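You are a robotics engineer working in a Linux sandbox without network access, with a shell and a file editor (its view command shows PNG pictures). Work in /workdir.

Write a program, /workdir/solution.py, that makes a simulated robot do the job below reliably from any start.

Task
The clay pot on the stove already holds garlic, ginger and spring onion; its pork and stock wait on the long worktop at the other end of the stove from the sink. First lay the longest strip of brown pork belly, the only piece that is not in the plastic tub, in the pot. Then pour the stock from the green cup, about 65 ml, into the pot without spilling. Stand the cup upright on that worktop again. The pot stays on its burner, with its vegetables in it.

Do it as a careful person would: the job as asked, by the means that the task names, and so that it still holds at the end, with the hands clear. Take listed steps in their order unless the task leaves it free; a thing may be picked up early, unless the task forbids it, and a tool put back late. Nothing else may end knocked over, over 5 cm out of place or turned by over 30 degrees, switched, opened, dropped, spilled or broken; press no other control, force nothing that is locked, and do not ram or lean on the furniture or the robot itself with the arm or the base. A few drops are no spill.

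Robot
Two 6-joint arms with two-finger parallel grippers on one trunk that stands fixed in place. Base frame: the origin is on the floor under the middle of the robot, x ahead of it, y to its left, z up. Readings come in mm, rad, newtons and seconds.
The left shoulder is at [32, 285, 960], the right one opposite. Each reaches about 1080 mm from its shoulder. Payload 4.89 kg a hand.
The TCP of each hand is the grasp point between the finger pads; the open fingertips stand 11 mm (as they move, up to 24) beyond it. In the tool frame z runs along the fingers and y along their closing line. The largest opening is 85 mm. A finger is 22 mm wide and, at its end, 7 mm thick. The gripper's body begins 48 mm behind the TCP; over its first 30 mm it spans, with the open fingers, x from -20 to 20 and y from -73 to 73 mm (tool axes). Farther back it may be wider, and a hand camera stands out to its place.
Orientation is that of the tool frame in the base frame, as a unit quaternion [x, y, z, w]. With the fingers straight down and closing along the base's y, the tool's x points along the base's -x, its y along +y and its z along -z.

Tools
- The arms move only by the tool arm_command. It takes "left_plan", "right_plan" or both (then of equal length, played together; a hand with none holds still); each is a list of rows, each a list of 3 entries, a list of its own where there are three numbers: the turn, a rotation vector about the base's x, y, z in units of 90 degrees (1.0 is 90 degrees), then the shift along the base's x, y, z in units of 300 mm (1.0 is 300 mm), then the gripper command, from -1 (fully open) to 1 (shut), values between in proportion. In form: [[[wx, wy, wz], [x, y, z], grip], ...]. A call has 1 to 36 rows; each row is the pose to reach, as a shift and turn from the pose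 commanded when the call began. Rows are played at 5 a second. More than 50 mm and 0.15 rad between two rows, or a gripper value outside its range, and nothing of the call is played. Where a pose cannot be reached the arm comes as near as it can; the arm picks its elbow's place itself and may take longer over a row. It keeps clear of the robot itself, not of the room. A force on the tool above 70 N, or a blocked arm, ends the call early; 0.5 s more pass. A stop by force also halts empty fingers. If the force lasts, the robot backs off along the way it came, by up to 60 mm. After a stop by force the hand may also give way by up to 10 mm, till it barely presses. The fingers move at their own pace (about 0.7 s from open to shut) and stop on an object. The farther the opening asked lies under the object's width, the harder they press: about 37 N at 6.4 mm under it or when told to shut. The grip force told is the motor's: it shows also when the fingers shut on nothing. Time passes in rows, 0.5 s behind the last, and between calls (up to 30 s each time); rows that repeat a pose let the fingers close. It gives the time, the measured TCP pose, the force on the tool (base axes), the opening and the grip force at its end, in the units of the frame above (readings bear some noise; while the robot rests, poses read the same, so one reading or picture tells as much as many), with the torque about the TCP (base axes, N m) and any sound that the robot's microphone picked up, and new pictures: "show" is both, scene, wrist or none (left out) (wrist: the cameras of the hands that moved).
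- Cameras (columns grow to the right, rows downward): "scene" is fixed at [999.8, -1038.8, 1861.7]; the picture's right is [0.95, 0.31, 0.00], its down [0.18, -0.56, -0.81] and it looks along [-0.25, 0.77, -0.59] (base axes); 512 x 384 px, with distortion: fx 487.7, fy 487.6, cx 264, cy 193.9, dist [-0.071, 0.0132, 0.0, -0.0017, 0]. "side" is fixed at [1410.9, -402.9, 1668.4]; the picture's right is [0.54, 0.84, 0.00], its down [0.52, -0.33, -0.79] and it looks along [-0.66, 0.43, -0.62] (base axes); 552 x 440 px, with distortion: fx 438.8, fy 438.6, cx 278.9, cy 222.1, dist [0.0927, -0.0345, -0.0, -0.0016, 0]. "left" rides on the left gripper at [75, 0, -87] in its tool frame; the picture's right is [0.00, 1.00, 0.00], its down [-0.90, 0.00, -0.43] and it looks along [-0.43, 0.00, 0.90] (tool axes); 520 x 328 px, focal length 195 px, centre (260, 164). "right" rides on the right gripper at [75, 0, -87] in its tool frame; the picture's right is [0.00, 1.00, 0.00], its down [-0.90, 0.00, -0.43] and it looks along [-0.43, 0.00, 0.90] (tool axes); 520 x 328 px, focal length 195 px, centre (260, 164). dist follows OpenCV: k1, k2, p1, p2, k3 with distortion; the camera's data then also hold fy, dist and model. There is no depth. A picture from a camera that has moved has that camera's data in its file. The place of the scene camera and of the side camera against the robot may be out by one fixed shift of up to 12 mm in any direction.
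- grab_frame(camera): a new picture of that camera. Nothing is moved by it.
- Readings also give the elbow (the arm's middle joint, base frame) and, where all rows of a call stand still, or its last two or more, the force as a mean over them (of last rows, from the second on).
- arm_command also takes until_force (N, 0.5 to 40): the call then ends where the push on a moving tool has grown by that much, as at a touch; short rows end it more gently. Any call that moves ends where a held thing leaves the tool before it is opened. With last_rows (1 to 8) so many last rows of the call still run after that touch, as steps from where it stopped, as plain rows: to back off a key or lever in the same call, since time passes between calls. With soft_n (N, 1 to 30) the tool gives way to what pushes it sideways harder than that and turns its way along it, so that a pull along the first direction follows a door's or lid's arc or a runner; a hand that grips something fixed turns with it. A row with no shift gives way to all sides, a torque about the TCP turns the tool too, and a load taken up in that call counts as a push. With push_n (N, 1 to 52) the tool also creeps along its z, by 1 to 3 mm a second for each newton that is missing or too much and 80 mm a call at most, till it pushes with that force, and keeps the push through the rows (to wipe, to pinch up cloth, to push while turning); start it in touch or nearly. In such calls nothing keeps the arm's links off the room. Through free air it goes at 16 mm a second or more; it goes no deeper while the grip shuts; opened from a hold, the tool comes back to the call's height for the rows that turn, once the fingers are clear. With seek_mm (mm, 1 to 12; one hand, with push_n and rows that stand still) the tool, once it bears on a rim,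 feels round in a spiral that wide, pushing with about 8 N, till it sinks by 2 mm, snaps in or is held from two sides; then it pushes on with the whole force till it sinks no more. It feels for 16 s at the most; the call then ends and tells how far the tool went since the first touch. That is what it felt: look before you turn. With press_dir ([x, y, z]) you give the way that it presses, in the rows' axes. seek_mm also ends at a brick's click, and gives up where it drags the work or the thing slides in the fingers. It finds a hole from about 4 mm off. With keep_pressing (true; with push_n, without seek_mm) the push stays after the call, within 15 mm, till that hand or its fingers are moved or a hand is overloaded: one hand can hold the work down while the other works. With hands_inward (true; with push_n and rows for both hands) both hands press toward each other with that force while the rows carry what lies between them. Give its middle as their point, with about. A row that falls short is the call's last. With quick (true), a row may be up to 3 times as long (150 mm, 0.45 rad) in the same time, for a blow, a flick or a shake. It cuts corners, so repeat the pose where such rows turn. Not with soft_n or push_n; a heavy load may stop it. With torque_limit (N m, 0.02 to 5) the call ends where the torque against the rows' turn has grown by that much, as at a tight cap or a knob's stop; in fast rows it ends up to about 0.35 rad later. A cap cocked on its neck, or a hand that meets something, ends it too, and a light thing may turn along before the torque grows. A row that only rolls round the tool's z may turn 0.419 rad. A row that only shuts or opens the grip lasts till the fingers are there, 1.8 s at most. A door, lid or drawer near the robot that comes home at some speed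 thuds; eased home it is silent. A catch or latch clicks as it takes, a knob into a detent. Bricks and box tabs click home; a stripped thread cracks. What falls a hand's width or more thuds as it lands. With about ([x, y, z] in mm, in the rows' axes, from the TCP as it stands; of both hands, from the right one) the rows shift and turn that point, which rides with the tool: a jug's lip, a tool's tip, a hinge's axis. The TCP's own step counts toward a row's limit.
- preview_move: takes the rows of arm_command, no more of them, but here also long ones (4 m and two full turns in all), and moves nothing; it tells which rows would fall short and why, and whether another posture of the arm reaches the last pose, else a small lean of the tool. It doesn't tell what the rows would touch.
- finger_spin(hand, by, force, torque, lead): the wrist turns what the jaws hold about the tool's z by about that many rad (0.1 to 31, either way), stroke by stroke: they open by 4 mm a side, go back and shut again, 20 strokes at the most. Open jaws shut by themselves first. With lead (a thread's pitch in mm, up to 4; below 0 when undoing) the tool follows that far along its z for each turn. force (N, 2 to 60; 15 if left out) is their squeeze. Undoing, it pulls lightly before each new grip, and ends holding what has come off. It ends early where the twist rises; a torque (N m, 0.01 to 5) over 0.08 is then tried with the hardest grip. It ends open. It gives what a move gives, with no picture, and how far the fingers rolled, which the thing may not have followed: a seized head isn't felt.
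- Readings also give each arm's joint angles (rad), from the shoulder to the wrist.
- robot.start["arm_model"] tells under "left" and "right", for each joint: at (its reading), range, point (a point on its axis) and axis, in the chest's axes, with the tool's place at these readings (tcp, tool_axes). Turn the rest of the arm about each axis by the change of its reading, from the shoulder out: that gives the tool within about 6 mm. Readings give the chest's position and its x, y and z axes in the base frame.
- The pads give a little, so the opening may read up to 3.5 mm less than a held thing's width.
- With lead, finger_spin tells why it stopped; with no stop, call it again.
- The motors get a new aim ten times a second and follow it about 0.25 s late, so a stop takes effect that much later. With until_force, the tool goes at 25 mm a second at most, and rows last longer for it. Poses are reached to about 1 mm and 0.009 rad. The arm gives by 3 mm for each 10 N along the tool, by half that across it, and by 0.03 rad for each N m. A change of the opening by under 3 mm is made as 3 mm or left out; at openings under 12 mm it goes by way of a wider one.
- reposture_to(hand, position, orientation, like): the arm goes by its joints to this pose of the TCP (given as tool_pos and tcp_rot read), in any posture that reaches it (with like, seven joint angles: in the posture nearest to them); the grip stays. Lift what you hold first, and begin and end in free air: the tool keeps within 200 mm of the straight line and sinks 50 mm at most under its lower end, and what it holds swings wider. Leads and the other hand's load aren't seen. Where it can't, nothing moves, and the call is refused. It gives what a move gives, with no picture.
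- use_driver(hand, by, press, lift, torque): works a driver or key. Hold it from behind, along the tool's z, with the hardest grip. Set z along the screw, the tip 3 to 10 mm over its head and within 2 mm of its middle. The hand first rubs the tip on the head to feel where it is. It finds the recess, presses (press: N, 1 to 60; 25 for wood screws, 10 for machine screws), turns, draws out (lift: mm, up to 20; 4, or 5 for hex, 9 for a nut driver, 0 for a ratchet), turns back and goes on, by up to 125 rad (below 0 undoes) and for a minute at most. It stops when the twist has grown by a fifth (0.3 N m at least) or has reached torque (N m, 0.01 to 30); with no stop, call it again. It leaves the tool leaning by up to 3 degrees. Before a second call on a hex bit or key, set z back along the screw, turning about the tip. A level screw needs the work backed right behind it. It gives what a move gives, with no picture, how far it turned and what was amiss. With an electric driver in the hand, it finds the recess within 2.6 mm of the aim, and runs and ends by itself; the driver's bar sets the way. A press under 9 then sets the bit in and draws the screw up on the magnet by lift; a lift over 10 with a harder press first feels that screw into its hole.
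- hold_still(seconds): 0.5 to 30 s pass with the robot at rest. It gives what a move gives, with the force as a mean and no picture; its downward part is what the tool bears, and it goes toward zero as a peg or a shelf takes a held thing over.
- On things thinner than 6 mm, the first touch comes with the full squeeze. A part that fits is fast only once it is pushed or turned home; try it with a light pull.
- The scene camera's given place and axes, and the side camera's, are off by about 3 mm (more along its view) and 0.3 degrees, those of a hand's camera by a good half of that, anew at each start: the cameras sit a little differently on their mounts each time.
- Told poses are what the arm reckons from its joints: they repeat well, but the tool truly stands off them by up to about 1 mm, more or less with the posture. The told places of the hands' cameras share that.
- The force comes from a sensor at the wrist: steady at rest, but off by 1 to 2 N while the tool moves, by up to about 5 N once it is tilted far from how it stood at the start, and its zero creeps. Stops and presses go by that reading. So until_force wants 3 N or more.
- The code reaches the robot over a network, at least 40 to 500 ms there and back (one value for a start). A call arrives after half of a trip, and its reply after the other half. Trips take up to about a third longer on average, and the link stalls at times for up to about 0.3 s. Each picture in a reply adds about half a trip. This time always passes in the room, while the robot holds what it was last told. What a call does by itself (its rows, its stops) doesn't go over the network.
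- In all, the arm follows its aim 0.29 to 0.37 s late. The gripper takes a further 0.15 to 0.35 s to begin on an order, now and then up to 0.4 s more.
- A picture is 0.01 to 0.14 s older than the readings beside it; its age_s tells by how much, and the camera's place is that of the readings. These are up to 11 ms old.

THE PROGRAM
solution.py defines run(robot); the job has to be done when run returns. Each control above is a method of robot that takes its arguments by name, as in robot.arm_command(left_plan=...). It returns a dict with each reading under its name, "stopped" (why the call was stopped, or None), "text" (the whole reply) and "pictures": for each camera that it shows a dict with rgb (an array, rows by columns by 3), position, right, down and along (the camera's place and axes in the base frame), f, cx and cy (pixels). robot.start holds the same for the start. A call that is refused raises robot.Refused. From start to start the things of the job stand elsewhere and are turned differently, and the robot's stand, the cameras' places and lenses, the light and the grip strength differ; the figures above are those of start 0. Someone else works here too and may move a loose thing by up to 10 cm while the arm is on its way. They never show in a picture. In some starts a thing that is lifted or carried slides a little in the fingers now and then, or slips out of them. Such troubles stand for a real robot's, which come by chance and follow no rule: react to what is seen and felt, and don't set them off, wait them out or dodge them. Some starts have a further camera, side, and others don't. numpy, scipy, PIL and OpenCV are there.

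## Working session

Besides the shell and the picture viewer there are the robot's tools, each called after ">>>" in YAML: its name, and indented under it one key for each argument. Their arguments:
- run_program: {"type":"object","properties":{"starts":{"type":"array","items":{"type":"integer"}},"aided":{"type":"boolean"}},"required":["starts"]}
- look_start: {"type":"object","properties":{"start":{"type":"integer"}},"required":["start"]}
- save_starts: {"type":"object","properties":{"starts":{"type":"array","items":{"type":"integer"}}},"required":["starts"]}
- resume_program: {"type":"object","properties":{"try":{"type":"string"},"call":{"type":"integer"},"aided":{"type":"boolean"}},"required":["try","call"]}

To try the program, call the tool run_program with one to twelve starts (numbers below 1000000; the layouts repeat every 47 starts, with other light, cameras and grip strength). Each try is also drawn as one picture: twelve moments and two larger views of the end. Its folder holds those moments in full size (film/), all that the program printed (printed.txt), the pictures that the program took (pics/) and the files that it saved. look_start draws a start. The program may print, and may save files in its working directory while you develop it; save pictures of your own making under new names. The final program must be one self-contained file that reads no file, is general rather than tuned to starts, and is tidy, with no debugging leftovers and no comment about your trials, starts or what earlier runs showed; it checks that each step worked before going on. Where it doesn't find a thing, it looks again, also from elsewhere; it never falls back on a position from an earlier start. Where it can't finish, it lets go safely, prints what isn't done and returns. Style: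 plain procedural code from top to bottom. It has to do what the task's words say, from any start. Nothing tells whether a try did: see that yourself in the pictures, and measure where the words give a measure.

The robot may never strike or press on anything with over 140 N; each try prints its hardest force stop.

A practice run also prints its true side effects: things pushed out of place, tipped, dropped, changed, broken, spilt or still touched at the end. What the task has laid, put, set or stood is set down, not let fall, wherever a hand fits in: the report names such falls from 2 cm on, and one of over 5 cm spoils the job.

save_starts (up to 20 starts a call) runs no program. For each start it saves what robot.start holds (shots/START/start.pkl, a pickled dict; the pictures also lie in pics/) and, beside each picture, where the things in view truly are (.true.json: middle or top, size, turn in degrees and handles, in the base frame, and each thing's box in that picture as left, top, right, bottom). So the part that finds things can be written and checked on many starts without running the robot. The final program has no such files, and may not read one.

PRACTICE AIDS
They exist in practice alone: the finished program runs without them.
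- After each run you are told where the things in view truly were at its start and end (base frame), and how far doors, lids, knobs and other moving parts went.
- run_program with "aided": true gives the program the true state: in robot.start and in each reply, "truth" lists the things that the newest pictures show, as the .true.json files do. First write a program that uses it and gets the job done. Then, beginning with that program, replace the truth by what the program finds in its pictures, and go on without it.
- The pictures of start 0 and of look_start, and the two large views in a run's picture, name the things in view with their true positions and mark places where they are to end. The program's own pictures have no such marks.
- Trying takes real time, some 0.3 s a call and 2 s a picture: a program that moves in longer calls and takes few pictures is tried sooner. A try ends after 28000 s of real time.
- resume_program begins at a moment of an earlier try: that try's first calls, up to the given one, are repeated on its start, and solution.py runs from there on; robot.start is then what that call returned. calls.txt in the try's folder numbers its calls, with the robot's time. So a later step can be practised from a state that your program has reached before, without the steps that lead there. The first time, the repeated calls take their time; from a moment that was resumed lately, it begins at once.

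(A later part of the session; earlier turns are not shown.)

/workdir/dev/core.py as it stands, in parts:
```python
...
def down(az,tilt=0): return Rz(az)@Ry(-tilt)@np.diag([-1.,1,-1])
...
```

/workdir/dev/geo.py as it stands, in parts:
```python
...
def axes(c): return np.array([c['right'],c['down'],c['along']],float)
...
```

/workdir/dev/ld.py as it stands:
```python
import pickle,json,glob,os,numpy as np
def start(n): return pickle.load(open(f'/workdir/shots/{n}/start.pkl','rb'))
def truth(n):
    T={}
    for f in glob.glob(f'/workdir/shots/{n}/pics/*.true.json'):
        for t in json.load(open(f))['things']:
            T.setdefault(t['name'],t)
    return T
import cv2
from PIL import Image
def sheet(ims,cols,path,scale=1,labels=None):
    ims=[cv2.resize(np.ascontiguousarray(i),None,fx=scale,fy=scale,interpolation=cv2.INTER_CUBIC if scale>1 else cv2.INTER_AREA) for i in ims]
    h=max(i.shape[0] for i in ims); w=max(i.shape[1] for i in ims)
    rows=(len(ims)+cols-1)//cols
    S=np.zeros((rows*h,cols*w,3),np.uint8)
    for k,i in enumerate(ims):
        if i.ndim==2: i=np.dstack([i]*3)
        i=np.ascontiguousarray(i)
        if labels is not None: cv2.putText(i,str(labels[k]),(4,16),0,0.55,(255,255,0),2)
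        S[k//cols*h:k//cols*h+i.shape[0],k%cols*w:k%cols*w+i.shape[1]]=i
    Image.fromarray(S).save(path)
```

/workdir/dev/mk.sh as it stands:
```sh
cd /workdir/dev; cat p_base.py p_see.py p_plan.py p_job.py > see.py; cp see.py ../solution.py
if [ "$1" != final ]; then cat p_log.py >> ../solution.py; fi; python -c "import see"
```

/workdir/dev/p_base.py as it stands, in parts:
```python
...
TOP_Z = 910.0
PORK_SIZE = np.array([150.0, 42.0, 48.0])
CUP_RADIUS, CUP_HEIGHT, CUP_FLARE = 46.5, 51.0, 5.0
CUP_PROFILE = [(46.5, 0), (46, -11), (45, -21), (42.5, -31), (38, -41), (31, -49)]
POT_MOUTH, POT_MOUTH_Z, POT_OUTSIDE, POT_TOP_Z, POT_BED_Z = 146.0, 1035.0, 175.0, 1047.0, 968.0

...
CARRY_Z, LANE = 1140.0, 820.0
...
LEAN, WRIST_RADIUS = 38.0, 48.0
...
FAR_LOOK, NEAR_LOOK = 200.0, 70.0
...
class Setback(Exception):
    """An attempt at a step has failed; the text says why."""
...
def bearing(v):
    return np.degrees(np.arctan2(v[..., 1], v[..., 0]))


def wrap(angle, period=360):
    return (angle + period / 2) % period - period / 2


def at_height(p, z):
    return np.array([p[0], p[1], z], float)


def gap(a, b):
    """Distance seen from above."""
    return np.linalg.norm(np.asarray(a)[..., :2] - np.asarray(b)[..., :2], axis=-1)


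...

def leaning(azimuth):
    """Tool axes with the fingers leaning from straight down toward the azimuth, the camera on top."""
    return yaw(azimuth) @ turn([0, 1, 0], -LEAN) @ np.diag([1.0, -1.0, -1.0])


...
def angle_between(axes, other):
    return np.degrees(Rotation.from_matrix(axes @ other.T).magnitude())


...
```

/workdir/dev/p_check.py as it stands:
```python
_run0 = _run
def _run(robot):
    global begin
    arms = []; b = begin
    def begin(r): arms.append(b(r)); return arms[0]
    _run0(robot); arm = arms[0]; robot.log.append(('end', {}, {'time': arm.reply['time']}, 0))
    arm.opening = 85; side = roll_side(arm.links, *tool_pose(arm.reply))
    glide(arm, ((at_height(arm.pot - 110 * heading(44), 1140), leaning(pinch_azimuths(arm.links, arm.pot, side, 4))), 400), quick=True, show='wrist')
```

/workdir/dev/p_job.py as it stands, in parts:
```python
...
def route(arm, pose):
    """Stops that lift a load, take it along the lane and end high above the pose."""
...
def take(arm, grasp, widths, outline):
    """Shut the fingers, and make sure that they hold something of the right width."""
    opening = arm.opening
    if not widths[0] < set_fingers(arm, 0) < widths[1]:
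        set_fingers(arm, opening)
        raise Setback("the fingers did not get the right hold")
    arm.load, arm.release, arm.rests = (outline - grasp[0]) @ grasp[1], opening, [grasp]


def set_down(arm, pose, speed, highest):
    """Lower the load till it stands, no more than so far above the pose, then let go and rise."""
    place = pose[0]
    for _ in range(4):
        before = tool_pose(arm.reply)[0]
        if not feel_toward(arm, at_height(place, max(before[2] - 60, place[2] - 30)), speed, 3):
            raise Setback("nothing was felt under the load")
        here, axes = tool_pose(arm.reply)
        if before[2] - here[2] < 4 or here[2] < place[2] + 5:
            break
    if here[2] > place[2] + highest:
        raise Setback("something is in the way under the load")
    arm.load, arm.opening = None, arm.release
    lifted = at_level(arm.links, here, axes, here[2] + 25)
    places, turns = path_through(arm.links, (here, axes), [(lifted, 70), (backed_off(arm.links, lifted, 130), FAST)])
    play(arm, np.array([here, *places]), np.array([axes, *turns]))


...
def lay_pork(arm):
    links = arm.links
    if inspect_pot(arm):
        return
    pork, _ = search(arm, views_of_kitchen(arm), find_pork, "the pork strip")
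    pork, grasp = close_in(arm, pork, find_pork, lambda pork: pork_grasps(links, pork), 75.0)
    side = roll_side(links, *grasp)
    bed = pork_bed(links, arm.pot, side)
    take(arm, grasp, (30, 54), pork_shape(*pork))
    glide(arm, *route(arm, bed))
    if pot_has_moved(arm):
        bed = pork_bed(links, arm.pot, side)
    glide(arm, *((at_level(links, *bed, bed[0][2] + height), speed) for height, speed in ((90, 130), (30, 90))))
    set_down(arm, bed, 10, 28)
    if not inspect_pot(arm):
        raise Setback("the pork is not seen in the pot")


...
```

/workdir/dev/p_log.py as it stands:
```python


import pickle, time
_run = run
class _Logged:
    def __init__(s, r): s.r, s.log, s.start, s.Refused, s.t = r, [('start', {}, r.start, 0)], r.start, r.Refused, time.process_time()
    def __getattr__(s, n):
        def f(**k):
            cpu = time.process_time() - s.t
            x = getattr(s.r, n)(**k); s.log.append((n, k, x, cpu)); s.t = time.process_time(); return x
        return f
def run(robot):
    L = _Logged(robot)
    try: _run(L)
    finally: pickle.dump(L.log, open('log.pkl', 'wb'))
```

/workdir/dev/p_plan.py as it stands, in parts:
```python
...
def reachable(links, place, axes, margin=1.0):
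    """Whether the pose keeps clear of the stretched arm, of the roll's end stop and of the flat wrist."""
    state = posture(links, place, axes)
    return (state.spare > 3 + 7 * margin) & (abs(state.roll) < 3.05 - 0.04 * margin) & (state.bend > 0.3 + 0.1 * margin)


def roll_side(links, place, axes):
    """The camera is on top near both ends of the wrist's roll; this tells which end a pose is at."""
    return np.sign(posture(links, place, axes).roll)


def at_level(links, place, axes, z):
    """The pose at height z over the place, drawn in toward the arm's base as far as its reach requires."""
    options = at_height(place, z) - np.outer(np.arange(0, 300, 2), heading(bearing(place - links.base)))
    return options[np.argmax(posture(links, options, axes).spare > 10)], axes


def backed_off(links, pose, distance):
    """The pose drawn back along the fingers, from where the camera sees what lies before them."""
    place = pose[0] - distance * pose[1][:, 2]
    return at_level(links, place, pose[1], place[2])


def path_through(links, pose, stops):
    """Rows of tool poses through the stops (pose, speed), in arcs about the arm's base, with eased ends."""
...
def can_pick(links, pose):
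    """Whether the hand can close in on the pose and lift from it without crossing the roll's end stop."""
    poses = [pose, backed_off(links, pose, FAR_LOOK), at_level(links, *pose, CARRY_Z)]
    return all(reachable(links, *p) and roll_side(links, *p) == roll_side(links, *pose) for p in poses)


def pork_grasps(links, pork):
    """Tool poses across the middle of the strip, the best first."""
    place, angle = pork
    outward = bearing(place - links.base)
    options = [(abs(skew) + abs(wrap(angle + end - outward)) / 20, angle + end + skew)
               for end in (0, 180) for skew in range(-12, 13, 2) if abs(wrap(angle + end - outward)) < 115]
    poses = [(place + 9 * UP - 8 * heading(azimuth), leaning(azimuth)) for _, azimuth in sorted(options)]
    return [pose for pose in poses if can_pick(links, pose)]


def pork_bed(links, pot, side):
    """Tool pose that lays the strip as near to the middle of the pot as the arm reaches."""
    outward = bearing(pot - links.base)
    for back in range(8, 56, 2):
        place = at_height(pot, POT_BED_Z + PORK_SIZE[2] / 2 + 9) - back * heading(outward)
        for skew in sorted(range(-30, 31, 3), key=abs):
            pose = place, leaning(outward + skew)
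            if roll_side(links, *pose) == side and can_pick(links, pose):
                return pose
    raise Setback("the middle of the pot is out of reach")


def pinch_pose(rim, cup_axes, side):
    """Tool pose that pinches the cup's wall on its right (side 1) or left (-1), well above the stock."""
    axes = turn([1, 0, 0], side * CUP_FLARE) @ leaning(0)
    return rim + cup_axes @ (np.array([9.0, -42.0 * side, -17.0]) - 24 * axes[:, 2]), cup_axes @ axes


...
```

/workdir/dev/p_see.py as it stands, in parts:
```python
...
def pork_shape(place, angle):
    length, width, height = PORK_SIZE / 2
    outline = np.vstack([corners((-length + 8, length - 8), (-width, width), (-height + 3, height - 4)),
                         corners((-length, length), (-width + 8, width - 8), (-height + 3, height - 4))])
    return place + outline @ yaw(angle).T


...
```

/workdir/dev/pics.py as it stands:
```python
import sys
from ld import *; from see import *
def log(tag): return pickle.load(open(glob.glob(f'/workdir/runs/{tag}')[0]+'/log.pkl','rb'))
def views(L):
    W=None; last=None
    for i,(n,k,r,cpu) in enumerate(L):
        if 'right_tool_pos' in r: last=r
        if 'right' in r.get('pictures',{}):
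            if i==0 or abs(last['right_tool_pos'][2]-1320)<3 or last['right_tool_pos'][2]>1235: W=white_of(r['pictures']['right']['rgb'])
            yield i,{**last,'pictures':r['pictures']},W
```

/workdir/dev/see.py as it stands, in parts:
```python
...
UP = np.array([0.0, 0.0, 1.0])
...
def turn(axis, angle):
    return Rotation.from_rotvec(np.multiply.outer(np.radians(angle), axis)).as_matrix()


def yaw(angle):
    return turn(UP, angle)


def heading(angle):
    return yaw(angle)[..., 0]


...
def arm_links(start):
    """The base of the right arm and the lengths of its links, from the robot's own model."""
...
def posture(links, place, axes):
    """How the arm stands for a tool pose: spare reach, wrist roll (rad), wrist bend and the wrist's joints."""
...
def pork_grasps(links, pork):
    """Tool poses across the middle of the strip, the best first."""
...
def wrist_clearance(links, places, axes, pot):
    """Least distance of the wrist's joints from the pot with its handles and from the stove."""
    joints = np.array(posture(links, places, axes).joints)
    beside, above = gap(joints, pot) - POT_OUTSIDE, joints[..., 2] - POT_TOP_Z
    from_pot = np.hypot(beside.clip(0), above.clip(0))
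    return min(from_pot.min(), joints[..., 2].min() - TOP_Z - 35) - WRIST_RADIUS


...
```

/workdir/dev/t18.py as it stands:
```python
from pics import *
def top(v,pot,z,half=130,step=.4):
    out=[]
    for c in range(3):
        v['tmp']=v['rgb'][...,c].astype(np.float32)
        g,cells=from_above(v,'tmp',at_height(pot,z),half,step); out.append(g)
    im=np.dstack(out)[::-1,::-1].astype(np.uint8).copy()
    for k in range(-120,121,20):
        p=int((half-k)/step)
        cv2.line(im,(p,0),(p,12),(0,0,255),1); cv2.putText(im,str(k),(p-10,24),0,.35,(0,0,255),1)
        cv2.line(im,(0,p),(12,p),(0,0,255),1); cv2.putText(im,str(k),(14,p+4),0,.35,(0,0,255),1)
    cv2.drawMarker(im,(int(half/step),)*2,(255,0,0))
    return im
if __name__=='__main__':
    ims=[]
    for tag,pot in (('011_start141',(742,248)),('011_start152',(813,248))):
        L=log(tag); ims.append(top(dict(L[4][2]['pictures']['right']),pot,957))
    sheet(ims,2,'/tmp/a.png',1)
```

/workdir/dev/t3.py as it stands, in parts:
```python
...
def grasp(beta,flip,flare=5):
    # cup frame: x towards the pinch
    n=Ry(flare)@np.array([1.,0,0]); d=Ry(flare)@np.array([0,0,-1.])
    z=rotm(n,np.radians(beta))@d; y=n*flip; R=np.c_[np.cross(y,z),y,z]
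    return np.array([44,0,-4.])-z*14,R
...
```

>>> run_program:
  starts: [8,151,141,152,10,27]
  aided: true

```text
start 8: the program ran to its end; ended at 109 s after 41 calls; force stops 0; side effects: ginger slice was pushed out of place; picture: runs/020_start8/film.png
truly, at the start (base frame, mm): long pork belly strip middle [797.0, -126.0, 934.0], turned 1.0 degrees; clay pot middle [742.0, 248.0, 993.0], turned -135.0 degrees; green cup middle [973.0, -207.0, 935.0], turned 127.0 degrees; worktop top [615.0, -700.0, 910.0], turned -135.0 degrees; pork belly cube middle [404.0, -477.0, 935.0], turned -130.0 degrees; narrow pork belly strip middle [458.0, -486.0, 935.0], turned -43.0 degrees
truly, at the end (base frame, mm): long pork belly strip middle [780.0, 204.0, 982.0], turned 24.0 degrees; clay pot middle [742.0, 248.0, 993.0], turned -135.0 degrees; green cup middle [786.0, -109.0, 935.0], turned 133.0 degrees; worktop top [615.0, -700.0, 910.0], turned -135.0 degrees; spring onion piece middle [666.0, 190.0, 961.0], turned 106.0 degrees; spring onion piece middle [674.0, 200.0, 956.0], turned -54.0 degrees; spring onion piece middle [682.0, 202.0, 954.0], turned -52.0 degrees; garlic clove middle [678.0, 232.0, 955.0], turned 106.0 degrees; spring onion piece middle [728.0, 206.0, 953.0], turned 20.0 degrees; spring onion piece middle [726.0, 223.0, 956.0], turned -149.0 degrees; spring onion piece middle [706.0, 241.0, 954.0], turned 70.0 degrees; ginger slice middle [683.0, 256.0, 955.0], turned -139.0 degrees; spring onion piece middle [702.0, 255.0, 955.0], turned 68.0 degrees; spring onion piece middle [668.0, 279.0, 958.0], turned 68.0 degrees; spring onion piece middle [725.0, 268.0, 953.0], turned 78.0 degrees; spring onion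 piece middle [759.0, 247.0, 954.0], turned 107.0 degrees
Done.

start 151: the program ran to its end; ended at 106 s after 41 calls; force stops 0; side effects: none; picture: runs/020_start151/film.png
truly, at the start (base frame, mm): long pork belly strip middle [712.0, -155.0, 934.0], turned 48.0 degrees; clay pot middle [813.0, 318.0, 993.0], turned -135.0 degrees; green cup middle [1044.0, -136.0, 935.0], turned 127.0 degrees; worktop top [686.0, -629.0, 910.0], turned -135.0 degrees; oven dial middle [510.0, 357.0, 866.0], turned to 0.0 degrees (shut 0.0, open 270.0)
truly, at the end (base frame, mm): long pork belly strip middle [834.0, 275.0, 982.0], turned 29.0 degrees; clay pot middle [813.0, 318.0, 993.0], turned -135.0 degrees; green cup middle [845.0, -50.0, 935.0], turned 139.0 degrees; spring onion piece middle [771.0, 264.0, 956.0], turned -154.0 degrees; ginger slice middle [755.0, 290.0, 956.0], turned -71.0 degrees; garlic clove middle [740.0, 305.0, 954.0], turned -134.0 degrees; spring onion piece middle [778.0, 303.0, 956.0], turned 63.0 degrees; ginger slice middle [761.0, 322.0, 957.0], turned -31.0 degrees; spring onion piece middle [784.0, 301.0, 955.0], turned -116.0 degrees; spring onion piece middle [799.0, 311.0, 958.0], turned 75.0 degrees; spring onion piece middle [738.0, 340.0, 955.0], turned -114.0 degrees; spring onion piece middle [757.0, 339.0, 955.0], turned 49.0 degrees; spring onion piece middle [831.0, 300.0, 957.0], turned 34.0 degrees; spring onion piece middle [756.0, 352.0, 954.0], turned -126.0 degrees; ginger slice middle [845.0, 264.0, 954.0], turned 144.0 degrees; spring onion piece middle [785.0, 358.0, 957.0], turned 92.0 degrees
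truly, parts that move: oven dial turns from 0 (shut) to 270 (open) degrees: 0 at the start, 0 to 0 on the way, 0 at the end; front left burner knob turns from 0 (shut) to 270 (open) degrees: 0 at the start, 0 to 0 on the way, 0 at the end; rear left burner knob turns from 0 (shut) to 270 (open) degrees: 0 at the start, 0 to 0 on the way, 0 at the end; cutlery drawer slides from 0 (shut) to 420 (open) mm: 0 at the start, 0 to 0 on the way, 0 at the end
Done.

start 141: the program ran to its end; ended at 90 s after 39 calls; force stops 0; side effects: none; picture: runs/020_start141/film.png
truly, at the start (base frame, mm): long pork belly strip middle [692.0, -145.0, 934.0], turned 60.0 degrees; clay pot middle [742.0, 248.0, 993.0], turned -135.0 degrees; green cup middle [973.0, -207.0, 935.0], turned 127.0 degrees; worktop top [615.0, -700.0, 910.0], turned -135.0 degrees; ginger slice middle [670.0, 301.0, 963.0], turned -146.0 degrees; oven dial middle [439.0, 286.0, 866.0], turned to 0.0 degrees (shut 0.0, open 270.0); garlic clove middle [672.0, 256.0, 954.0], turned 156.0 degrees; spring onion piece middle [684.0, 288.0, 959.0], turned 50.0 degrees
truly, at the end (base frame, mm): long pork belly strip middle [776.0, 210.0, 984.0], turned 40.0 degrees; clay pot middle [742.0, 248.0, 993.0], turned -135.0 degrees; green cup middle [774.0, -122.0, 935.0], turned 140.0 degrees; spring onion piece middle [696.0, 180.0, 958.0], turned 145.0 degrees; garlic clove middle [661.0, 221.0, 959.0], turned 132.0 degrees; spring onion piece middle [681.0, 196.0, 954.0], turned -42.0 degrees; ginger slice middle [675.0, 230.0, 956.0], turned -3.0 degrees; spring onion piece middle [701.0, 208.0, 954.0], turned 97.0 degrees; spring onion piece middle [721.0, 216.0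, 955.0], turned 71.0 degrees; spring onion piece middle [716.0, 244.0, 956.0], turned 79.0 degrees; spring onion piece middle [680.0, 269.0, 953.0], turned 85.0 degrees; ginger slice middle [676.0, 277.0, 957.0], turned 156.0 degrees; spring onion piece middle [744.0, 243.0, 954.0], turned 83.0 degrees; spring onion piece middle [689.0, 277.0, 954.0], turned -87.0 degrees; spring onion piece middle [697.0, 280.0, 955.0], turned 90.0 degrees; spring onion piece middle [756.0, 237.0, 954.0], turned 86.0 degrees
truly, parts that move: oven dial turns from 0 (shut) to 270 (open) degrees: 0 at the start, 0 to 0 on the way, 0 at the end
Done.

start 152: the program ran to its end; ended at 93 s after 39 calls; force stops 0; side effects: none; picture: runs/020_start152/film.png
truly, at the start (base frame, mm): long pork belly strip middle [712.0, -321.0, 934.0], turned -129.0 degrees; clay pot middle [813.0, 248.0, 993.0], turned -135.0 degrees; green cup middle [1044.0, -207.0, 935.0], turned 127.0 degrees; worktop top [686.0, -700.0, 910.0], turned -135.0 degrees
truly, at the end (base frame, mm): long pork belly strip middle [850.0, 206.0, 984.0], turned -143.0 degrees; clay pot middle [813.0, 248.0, 993.0], turned -135.0 degrees; green cup middle [845.0, -123.0, 935.0], turned 138.0 degrees; worktop top [686.0, -700.0, 910.0], turned -135.0 degrees; spring onion piece middle [750.0, 197.0, 955.0], turned 129.0 degrees; spring onion piece middle [759.0, 199.0, 956.0], turned 140.0 degrees; spring onion piece middle [779.0, 201.0, 956.0], turned -90.0 degrees; ginger slice middle [756.0, 224.0, 952.0], turned -3.0 degrees; garlic clove middle [730.0, 249.0, 955.0], turned -79.0 degrees; spring onion piece middle [791.0, 225.0, 954.0], turned 94.0 degrees; spring onion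 piece middle [741.0, 264.0, 954.0], turned 95.0 degrees; spring onion piece middle [762.0, 274.0, 960.0], turned -99.0 degrees; spring onion piece middle [819.0, 225.0, 956.0], turned 61.0 degrees; ginger slice middle [761.0, 282.0, 952.0], turned 176.0 degrees; spring onion piece middle [805.0, 265.0, 954.0], turned 79.0 degrees; spring onion piece middle [780.0, 283.0, 956.0], turned 89.0 degrees
truly, parts that move: front left burner knob turns from 0 (shut) to 270 (open) degrees: 0 at the start, 0 to 0 on the way, 0 at the end; cutlery drawer slides from 0 (shut) to 420 (open) mm: 0 at the start, 0 to 0 on the way, 0 at the end
Done.

start 10: the program ran to its end; ended at 98 s after 40 calls; force stops 0; side effects: none; picture: runs/020_start10/film.png
truly, at the start (base frame, mm): long pork belly strip middle [712.0, -154.0, 934.0], turned 48.0 degrees; clay pot middle [813.0, 318.0, 993.0], turned -135.0 degrees; green cup middle [1044.0, -136.0, 935.0], turned 127.0 degrees; worktop top [686.0, -629.0, 910.0], turned -135.0 degrees
truly, at the end (base frame, mm): long pork belly strip middle [826.0, 276.0, 983.0], turned 38.0 degrees; clay pot middle [813.0, 318.0, 993.0], turned -135.0 degrees; green cup middle [829.0, -72.0, 935.0], turned 141.0 degrees; worktop top [686.0, -629.0, 910.0], turned -135.0 degrees; ginger slice middle [754.0, 283.0, 954.0], turned 0.0 degrees; spring onion piece middle [785.0, 281.0, 952.0], turned -46.0 degrees; garlic clove middle [750.0, 312.0, 955.0], turned -79.0 degrees; spring onion piece middle [743.0, 321.0, 956.0], turned -106.0 degrees; spring onion piece middle [776.0, 306.0, 954.0], turned -44.0 degrees; spring onion piece middle [736.0, 341.0, 958.0], turned 76.0 degrees; spring onion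 piece middle [821.0, 296.0, 953.0], turned 64.0 degrees; spring onion piece middle [812.0, 326.0, 952.0], turned 80.0 degrees; spring onion piece middle [810.0, 341.0, 957.0], turned 97.0 degrees; spring onion piece middle [792.0, 345.0, 953.0], turned 96.0 degrees; ginger slice middle [763.0, 352.0, 952.0], turned -162.0 degrees; ginger slice middle [877.0, 274.0, 970.0], turned -130.0 degrees
truly, parts that move: front left burner knob turns from 0 (shut) to 270 (open) degrees: 0 at the start, 0 to 0 on the way, 0 at the end; rear left burner knob turns from 0 (shut) to 270 (open) degrees: 0 at the start, 0 to 0 on the way, 0 at the end
Done.

start 27: the program ran to its end; ended at 109 s after 41 calls; force stops 0; side effects: none; picture: runs/020_start27/film.png
truly, at the start (base frame, mm): long pork belly strip middle [780.0, -177.0, 934.0], turned 154.0 degrees; clay pot middle [778.0, 212.0, 993.0], turned -135.0 degrees; green cup middle [1008.0, -242.0, 935.0], turned 127.0 degrees; worktop top [651.0, -735.0, 910.0], turned -135.0 degrees; pork belly cube middle [439.0, -512.0, 935.0], turned -130.0 degrees; narrow pork belly strip middle [493.0, -522.0, 935.0], turned -43.0 degrees; oven dial middle [474.0, 251.0, 866.0], turned to 0.0 degrees (shut 0.0, open 270.0)
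truly, at the end (base frame, mm): long pork belly strip middle [814.0, 166.0, 981.0], turned -158.0 degrees; clay pot middle [778.0, 212.0, 993.0], turned -135.0 degrees; green cup middle [813.0, -157.0, 935.0], turned 137.0 degrees; spring onion piece middle [707.0, 170.0, 954.0], turned -57.0 degrees; ginger slice middle [708.0, 190.0, 956.0], turned -163.0 degrees; spring onion piece middle [743.0, 165.0, 954.0], turned 92.0 degrees; spring onion piece middle [730.0, 180.0, 954.0], turned -91.0 degrees; spring onion piece middle [724.0, 206.0, 956.0], turned -85.0 degrees; spring onion piece middle [744.0, 212.0, 959.0], turned 74.0 degrees; spring onion piece middle [750.0, 205.0, 952.0], turned 122.0 degrees; garlic clove middle [698.0, 226.0, 955.0], turned 78.0 degrees; spring onion piece middle [762.0, 212.0, 953.0], turned 130.0 degrees; spring onion piece middle [710.0, 238.0, 954.0], turned -96.0 degrees; spring onion piece middle [774.0, 214.0, 952.0], turned 133.0 degrees; spring onion piece middle [778.0, 222.0, 958.0], turned 132.0 degrees; ginger slice middle [733.0, 245.0, 956.0], turned -161.0 degrees
truly, parts that move: oven dial turns from 0 (shut) to 270 (open) degrees: 0 at the start, 0 to 0 on the way, 0 at the end; front left burner knob turns from 0 (shut) to 270 (open) degrees: 0 at the start, 0 to 0 on the way, 0 at the end; front right burner knob turns from 0 (shut) to 270 (open) degrees: 180 at the start, 180 to 180 on the way, 180 at the end
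Done.
```

```bash
cd /workdir/dev; cat > endcheck.py <<'E'
"""endcheck.py RUN: timing after the pour, sounds, ginger truth and last look into the pot"""
from pics import *
from t18 import top
ims=[];lab=[]
for d in sorted(glob.glob(f'/workdir/runs/{sys.argv[1]}_start*')):
    L=pickle.load(open(d+'/log.pkl','rb')); n=int(d.split('start')[1]); pot=np.array(truth(n%47)['clay pot']['centre'])
    q=[i for i,x in enumerate(L) if x[1].get('quick')][0]; t0=L[q-1][2]['time']; e=[x for x in L if x[0]=='end']
    r=L[-1][2]
    print(n,'pour end ->',round(e[0][2]['time']-t0,1) if e else '',[(x[2]['heard'],round(x[2]['time']-t0,1)) for x in L if x[2].get('heard')],
          [(int(t['size'][1]),*np.int_(t['centre']-at_height(pot,950)).tolist()) for t in r.get('truth',[]) if 'ginger' in t['name']])
    if len(sys.argv)>2: print('   ',[(x[0][:4],round(x[2]['time']-t0,1)) for x in L[q-2:] if 'time' in x[2]])
    ims.append(r['pictures']['right']['rgb'][30:220,165:355]); lab.append(n)
sheet([cv2.resize(i,None,fx=2,fy=2,interpolation=cv2.INTER_CUBIC) for i in ims],4,'/tmp/a.png',1,lab)
E
python endcheck.py 020 v
```

```text
10 pour end -> 9.9 [] [(36, -59, -26, 11), (49, -47, 35, 3), (43, 64, -44, 20)]
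    [('arm_', 0.0), ('arm_', 4.3), ('arm_', 6.6), ('arm_', 9.9), ('end', 9.9), ('arm_', 13.3)]
141 pour end -> 9.6 [] [(36, -68, -17, 6), (49, -67, 29, 7)]
    [('arm_', 0.0), ('arm_', 4.2), ('arm_', 6.2), ('arm_', 9.6), ('end', 9.6), ('arm_', 12.3)]
151 pour end -> 11.7 [] [(49, -59, -5, 11), (36, -57, -23, 6), (43, 33, -54, 3)]
    [('arm_', 0.0), ('arm_', 4.4), ('arm_', 6.6), ('arm_', 8.1), ('arm_', 11.7), ('end', 11.7), ('arm_', 15.4)]
152 pour end -> 9.5 [] [(36, -58, -23, 3), (49, -53, 34, 3)]
    [('arm_', 0.0), ('arm_', 4.2), ('arm_', 6.3), ('arm_', 9.5), ('end', 9.5), ('arm_', 12.2)]
27 pour end -> 10.0 [] [(36, -70, -22, 6), (49, -47, 29, 7)]
    [('arm_', 0.0), ('arm_', 4.4), ('arm_', 6.7), ('arm_', 10.0), ('end', 10.0), ('arm_', 13.2)]
8 pour end -> 9.6 [('thud', 12.7)] [(36, -61, 7, 5), (49, -51, 56, 26)]
    [('arm_', 0.0), ('arm_', 4.4), ('arm_', 6.0), ('arm_', 9.6), ('end', 9.6), ('arm_', 12.7)]
```

View /tmp/a.png

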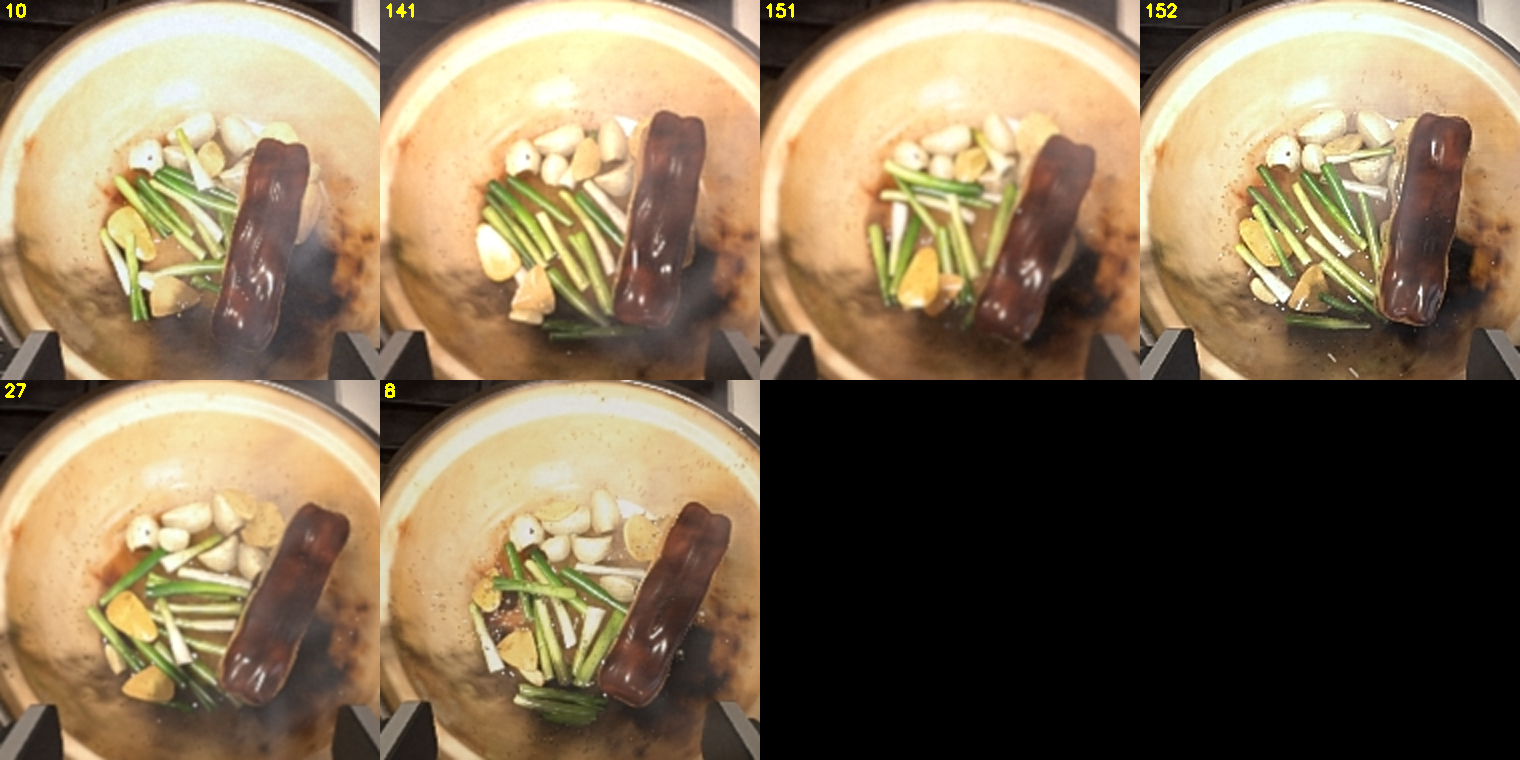

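```bash
cd /workdir/dev; cat > t26.py <<'E'
from pics import *
import see
l=arm_links(start(0))
def lean(az,lam): return yaw(az) @ turn([0, 1, 0], -lam) @ np.diag([1.0, -1.0, -1.0])
for pot in ((742,248),(778,283),(813,318)):
  pot=np.array([*pot,0.])
  for lam in (0,12,25,38):
    out=[]
    for az,sg in ((-38,1),(142,-1)):
        for phi in range(0,70,2):
            R=turn(heading(-38),phi); axes=R@lean(az,lam)
            edge=at_height(pot+[-8,3,0]-21*heading(52),962); place=edge+R@(21*heading(52)+33*UP-8*heading(az)*lam/38)
            st=posture(l,place,axes); up=posture(l,place+[0,0,60],axes)
            if st.spare>10:
                out.append(f'az{az} phi {phi} roll {st.roll:.1f} bend {st.bend:.2f} along {axes[:,2].round(2)} clear {wrist_clearance(l,place,axes,pot):.0f} up {up.spare:.0f}'); break
        else: out.append('none')
    print(pot[:2],lam,' | '.join(out))
rng=np.random.default_rng(0)
for lam in (0,12,25,38):
    see.LEAN=lam; bad=[]; badm=0
    for n in range(47):
        t=truth(n)['long pork belly strip']; p=np.array(t['centre'])
        if not pork_grasps(l,(p,t['yaw'])): bad.append(n)
        badm+=sum(not pork_grasps(l,(p+80*heading(a),t['yaw'])) for a in range(0,360,90))
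    print(lam,bad,badm/188)
E
python t26.py
```

```text
[742. 248.] 0 az-38 phi 16 roll -1.8 bend 1.00 along [ 0.17  0.22 -0.96] clear 41 up -10 | az142 phi 16 roll 1.3 bend 1.00 along [ 0.17  0.22 -0.96] clear 41 up -10
[742. 248.] 12 az-38 phi 16 roll -1.8 bend 0.99 along [ 0.33  0.08 -0.94] clear 38 up -4 | az142 phi 18 roll 1.2 bend 0.95 along [ 0.02  0.37 -0.93] clear 37 up -9
[742. 248.] 25 az-38 phi 16 roll -1.7 bend 0.93 along [ 0.49 -0.06 -0.87] clear 28 up -0 | az142 phi 22 roll 1.1 bend 0.85 along [-0.12  0.53 -0.84] clear 25 up -3
[742. 248.] 38 az-38 phi 16 roll -1.7 bend 0.81 along [ 0.62 -0.21 -0.76] clear 12 up 0 | az142 phi 26 roll 1.0 bend 0.71 along [-0.27  0.65 -0.71] clear 6 up -5
[778. 283.] 0 az-38 phi 28 roll -1.8 bend 0.99 along [ 0.29  0.37 -0.88] clear 31 up -0 | az142 phi 28 roll 1.3 bend 0.99 along [ 0.29  0.37 -0.88] clear 31 up -0
[778. 283.] 12 az-38 phi 26 roll -1.8 bend 0.99 along [ 0.43  0.21 -0.88] clear 31 up -5 | az142 phi 30 roll 1.2 bend 0.93 along [ 0.14  0.51 -0.85] clear 26 up 0
[778. 283.] 25 az-38 phi 26 roll -1.7 bend 0.94 along [ 0.58  0.05 -0.81] clear 22 up -5 | az142 phi 32 roll 1.1 bend 0.81 along [-0.04  0.64 -0.77] clear 15 up -6
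[778. 283.] 38 az-38 phi 28 roll -1.7 bend 0.82 along [ 0.71 -0.09 -0.7 ] clear 5 up -4 | az142 phi 40 roll 1.0 bend 0.63 along [-0.17  0.78 -0.6 ] clear -8 up 3
[813. 318.] 0 az-38 phi 38 roll -1.8 bend 0.98 along [ 0.38  0.49 -0.79] clear 18 up -5 | az142 phi 38 roll 1.3 bend 0.98 along [ 0.38  0.49 -0.79] clear 18 up -5
[813. 318.] 12 az-38 phi 38 roll -1.8 bend 1.00 along [ 0.53  0.35 -0.77] clear 15 up -2 | az142 phi 42 roll 1.3 bend 0.90 along [ 0.24  0.64 -0.73] clear 9 up 2
[813. 318.] 25 az-38 phi 40 roll -1.7 bend 0.95 along [ 0.69  0.2  -0.69] clear 4 up -0 | az142 phi 46 roll 1.2 bend 0.76 along [ 0.07  0.77 -0.63] clear -6 up -1
[813. 318.] 38 az-38 phi 46 roll -1.7 bend 0.84 along [ 0.83  0.07 -0.55] clear -17 up 2 | az142 phi 58 roll 1.1 bend 0.52 along [-0.07  0.91 -0.42] clear -38 up 5
0 [36] 0.015957446808510637
12 [] 0.010638297872340425
25 [] 0.010638297872340425
38 [] 0.005319148936170213
```

```bash
cd /workdir/dev; mkdir -p bak1; cp p_*.py bak1/; python - <<'E'
s=open('p_base.py').read()
s=s.replace('''def leaning(azimuth):''','''def leaning(azimuth, lean=LEAN):''').replace('turn([0, 1, 0], -LEAN)','turn([0, 1, 0], -lean)')
s=s.replace('146.0, 1035.0, 175.0, 1047.0, 968.0','146.0, 1035.0, 175.0, 1047.0, 963.0')
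s=s.replace('PORK_SIZE = np.array([150.0, 42.0, 48.0])','PORK_SIZE = np.array([150.0, 42.0, 48.0])\nPORK_GRIP_HEIGHT = 33.0')
open('p_base.py','w').write(s)
s=open('p_plan.py').read()
a=s.index('def pork_grasps('); b=s.index('def pinch_pose(')
s=s[:a]+'''def pork_grasps(links, pork):
    """Tool poses across the middle of the strip, the most upright first."""
    place, angle = at_height(pork[0], TOP_Z + PORK_GRIP_HEIGHT), pork[1]
    ends = sorted((angle, angle + 180), key=lambda end: abs(wrap(end - bearing(place - links.base))))
    poses = [(place, leaning(end, lean)) for lean in (0, 10, -10, 20, -20, 30, -30) for end in ends]
    return [pose for pose in poses if can_pick(links, pose)]


def pork_bed(links, pot, grasp):
    """Tool pose that lays the strip crosswise through the middle of the pot, where it holds the vegetables down.

    For reach the strip is tipped onto its near edge, never so far that it would not settle back flat.
    """
    outward = bearing(pot - links.base) + 8
    level = yaw(outward + 180 * (roll_side(links, *grasp) > 0) - bearing(grasp[1][:, 1])) @ grasp[1]
    half = PORK_SIZE[1] / 2 * heading(outward)
    for back, tip in itertools.product(range(0, 50, 5), range(0, 37, 2)):
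        tipped = turn(heading(outward - 90), tip)
        edge = at_height(pot, POT_BED_Z) + yaw(outward) @ [-back, 6, 0] - half
        pose = edge + tipped @ (half + PORK_GRIP_HEIGHT * UP), tipped @ level
        if reachable(links, *pose) and wrist_clearance(links, *pose, pot) > 10:
            return pose
    raise Setback("the middle of the pot is out of reach")


'''+s[b:]
s=s.replace('''    poses = [pose, backed_off(links, pose, FAR_LOOK), at_level(links, *pose, CARRY_Z)]''','''    near = pose[0] - NEAR_LOOK * pose[1][:, 2], pose[1]
    poses = [pose, near, backed_off(links, pose, FAR_LOOK), at_level(links, *pose, CARRY_Z)]''')
open('p_plan.py','w').write(s)
s=open('p_job.py').read()
s=s.replace('''    side = roll_side(links, *grasp)
    bed = pork_bed(links, arm.pot, side)
    take(arm, grasp, (30, 54), pork_shape(*pork))''','''    bed = pork_bed(links, arm.pot, grasp)
    take(arm, grasp, (30, 54), pork_shape(*pork))''').replace('bed = pork_bed(links, arm.pot, side)','bed = pork_bed(links, arm.pot, grasp)')
s=s.replace('''    arm.load, arm.release, arm.rests = (outline - grasp[0]) @ grasp[1], opening, [grasp]''','''    arm.load, arm.rests = (outline - grasp[0]) @ grasp[1], [grasp]''')
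s=s.replace('arm.load, arm.opening = None, arm.release','arm.load, arm.opening = None, arm.reply["right_grip_width"] + 19')
s=s.replace('''    lifted = at_level(arm.links, here, axes, here[2] + 25)
    places''','''    free = here + 28 * (UP - axes[2, 1] * axes[:, 1])
    lifted = at_level(arm.links, free, axes, free[2])
    places''')
open('p_job.py','w').write(s)
E
sh mk.sh; cat > t27.py <<'E'
from pics import *
import collections
l=arm_links(start(0)); out=[]
for n in range(47):
    T=truth(n); t=T['long pork belly strip']; pot=np.array(T['clay pot']['centre']); res=[]
    for sh in [np.zeros(3)]+[90*heading(a) for a in range(0,360,60)]:
        p=np.array(t['centre'])+sh; G=pork_grasps(l,(p,t['yaw']))
        if not G: res.append('none'); continue
        for g in G[:2]:
            try: b=pork_bed(l,pot,g)
            except Setback: res.append('nobed'); continue
            arm=SimpleNamespace(links=l,reply={'right_tool_pos':g[0],'right_tcp_rot':Rotation.from_matrix(g[1]).as_quat()})
            P,A=path_through(l,g,route(arm,b)+[(at_level(l,*b,b[0][2]+h),s) for h,s in ((90,130),(30,90))])
            st=posture(l,P,A); ok=reachable(l,P,A,0).all() and abs(np.diff(st.roll)).max()<1
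            step=max(np.linalg.norm(np.diff(P,axis=0),axis=1).max()/50,max(np.radians(angle_between(a,c)) for a,c in zip(A,A[1:]))/.15)
            if not ok or step>.97: res.append(f'path{st.spare.min():.0f},{step:.2f}')
            out.append((int(gap(pot,l.base)),round(np.degrees(np.arccos(-g[1][2,2]))),round(np.degrees(np.arcsin(abs(b[1][2,1])))),round(wrist_clearance(l,P,A,pot)),round(gap(b[0],pot)/5)*5))
    if res: print(n,res)
print(sorted(collections.Counter(out).items()))
E
python t27.py
```

```text
0 ['path11,0.80', 'path11,0.81', 'path11,0.80', 'path11,0.80', 'path11,0.80', 'path11,0.81', 'path11,0.81']
1 ['path11,0.81', 'path11,0.81', 'path11,0.80', 'path11,0.80', 'path11,0.81', 'path11,0.81', 'path11,0.81']
2 ['path11,0.81', 'path11,0.81', 'path11,0.81', 'path11,0.80', 'path11,0.81', 'path11,0.81', 'path11,0.81']
3 ['path10,0.81', 'path10,0.81', 'path10,0.81', 'path10,0.81', 'path10,0.81', 'path10,0.81', 'path10,0.81']
4 ['path10,0.81', 'path10,0.81', 'path10,0.81', 'path10,0.80', 'path10,0.81', 'path10,0.81', 'path10,0.81']
5 ['path11,0.80', 'path11,0.81', 'path11,0.80', 'path11,0.80', 'path11,0.80', 'path11,0.81', 'path11,0.81']
6 ['path10,0.81', 'path12,0.81', 'path10,0.80', 'path10,0.80', 'path10,0.80', 'path10,0.81', 'path10,0.81']
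7 ['path11,0.81', 'path11,0.81', 'path11,0.81', 'path11,0.80', 'path11,0.81', 'path11,0.81', 'path11,0.81']
8 ['path11,0.81', 'path11,0.81', 'path11,0.80', 'path11,0.80', 'path11,0.80']
9 ['path10,0.81', 'path10,0.81', 'path10,0.81', 'path10,0.80', 'path10,0.81', 'path10,0.81', 'path10,0.81']
10 ['path11,0.80', 'path11,0.81', 'path11,0.80', 'path11,0.80', 'path11,0.80', 'path11,0.81', 'path11,0.81']
11 ['path11,0.81', 'path11,0.81', 'path11,0.81', 'path11,0.81', 'path11,0.81', 'path11,0.82', 'path11,0.82']
12 ['path11,0.81', 'path11,0.81', 'path11,0.80', 'path11,0.80', 'path11,0.81', 'path11,0.81', 'path11,0.81']
13 ['path10,0.81', 'path10,0.81', 'path10,0.81', 'path10,0.81', 'path10,0.81', 'path10,0.82', 'path10,0.82']/workdir/dev/t27.py:17: RuntimeWarning: invalid value encountered in arccos
  out.append((int(gap(pot,l.base)),round(np.degrees(np.arccos(-g[1][2,2]))),round(np.degrees(np.arcsin(abs(b[1][2,1])))),round(wrist_clearance(l,P,A,pot)),round(gap(b[0],pot)/5)*5))
Traceback (most recent call last):
  File "/workdir/dev/t27.py", line 17, in <module>
    out.append((int(gap(pot,l.base)),round(np.degrees(np.arccos(-g[1][2,2]))),round(np.degrees(np.arcsin(abs(b[1][2,1])))),round(wrist_clearance(l,P,A,pot)),round(gap(b[0],pot)/5)*5))
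                                     ~~~~~^^^^^^^^^^^^^^^^^^^^^^^^^^^^^^^^^^^
ValueError: cannot convert float NaN to integer
```

```bash
cd /workdir/dev; python - <<'E'
from pics import *
l=arm_links(start(0)); T=truth(0); t=T['long pork belly strip']; pot=np.array(T['clay pot']['centre'])
for g in pork_grasps(l,(np.array(t['centre']),t['yaw']))[:2]:
    b=pork_bed(l,pot,g)
    arm=SimpleNamespace(links=l,reply={'right_tool_pos':g[0],'right_tcp_rot':Rotation.from_matrix(g[1]).as_quat()})
    P,A=path_through(l,g,route(arm,b)); st=posture(l,P,A); print(st.roll.round(1),st.bend.min())
E
```

```text
[ 2.3  2.3  2.3  2.3  2.3  2.4  2.4  2.5  2.6  2.7  2.8  3.   3.1 -3.1
 -3.  -2.9 -2.7 -2.6 -2.5 -2.4 -2.3 -2.1 -2.  -2.  -1.9 -1.9 -1.9 -1.9
 -1.9 -1.9 -1.9 -1.9 -1.9 -1.9 -1.9 -1.9] 0.9887924016820036
[-0.8 -0.8 -0.8 -0.8 -0.8 -0.8 -0.7 -0.6 -0.5 -0.4 -0.3 -0.2 -0.1  0.
  0.2  0.3  0.4  0.5  0.6  0.8  0.9  1.   1.1  1.2  1.2  1.3  1.3  1.3
  1.3  1.3  1.3  1.3  1.3  1.3  1.3  1.3] 0.9887924016820034
```

```bash
cd /workdir/dev; sed -i 's/180 \* (roll_side(links, \*grasp) > 0)/180 * (roll_side(links, *grasp) < 0)/' p_plan.py; sed -i 's/np.arccos(-g\[1\]\[2,2\])/np.arccos(min(1,-g[1][2,2]))/' t27.py; sh mk.sh; python t27.py | cut -c1-900
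```

```text
36 ['none', 'none', 'none']
[((954, 0, 18, 71, 15), 129), ((954, 10, 16, 70, 10), 8), ((954, 10, 20, 68, 15), 3), ((956, 0, 18, 71, 15), 37), ((956, 10, 16, 70, 10), 2), ((956, 10, 20, 68, 15), 3), ((1004, 0, 28, 62, 20), 295), ((1004, 10, 28, 60, 20), 4), ((1004, 10, 30, 58, 20), 9), ((1005, 0, 28, 62, 20), 28), ((1006, 0, 28, 62, 20), 28), ((1054, 0, 36, 52, 40), 86), ((1054, 10, 36, 50, 35), 3), ((1054, 10, 36, 50, 45), 9), ((1054, 20, 36, 45, 40), 4), ((1054, 30, 32, 41, 55), 4)]
```

```bash
cd /workdir/dev; cat see.py p_log.py p_check.py > ../solution.py
```

```text
(no output)
```

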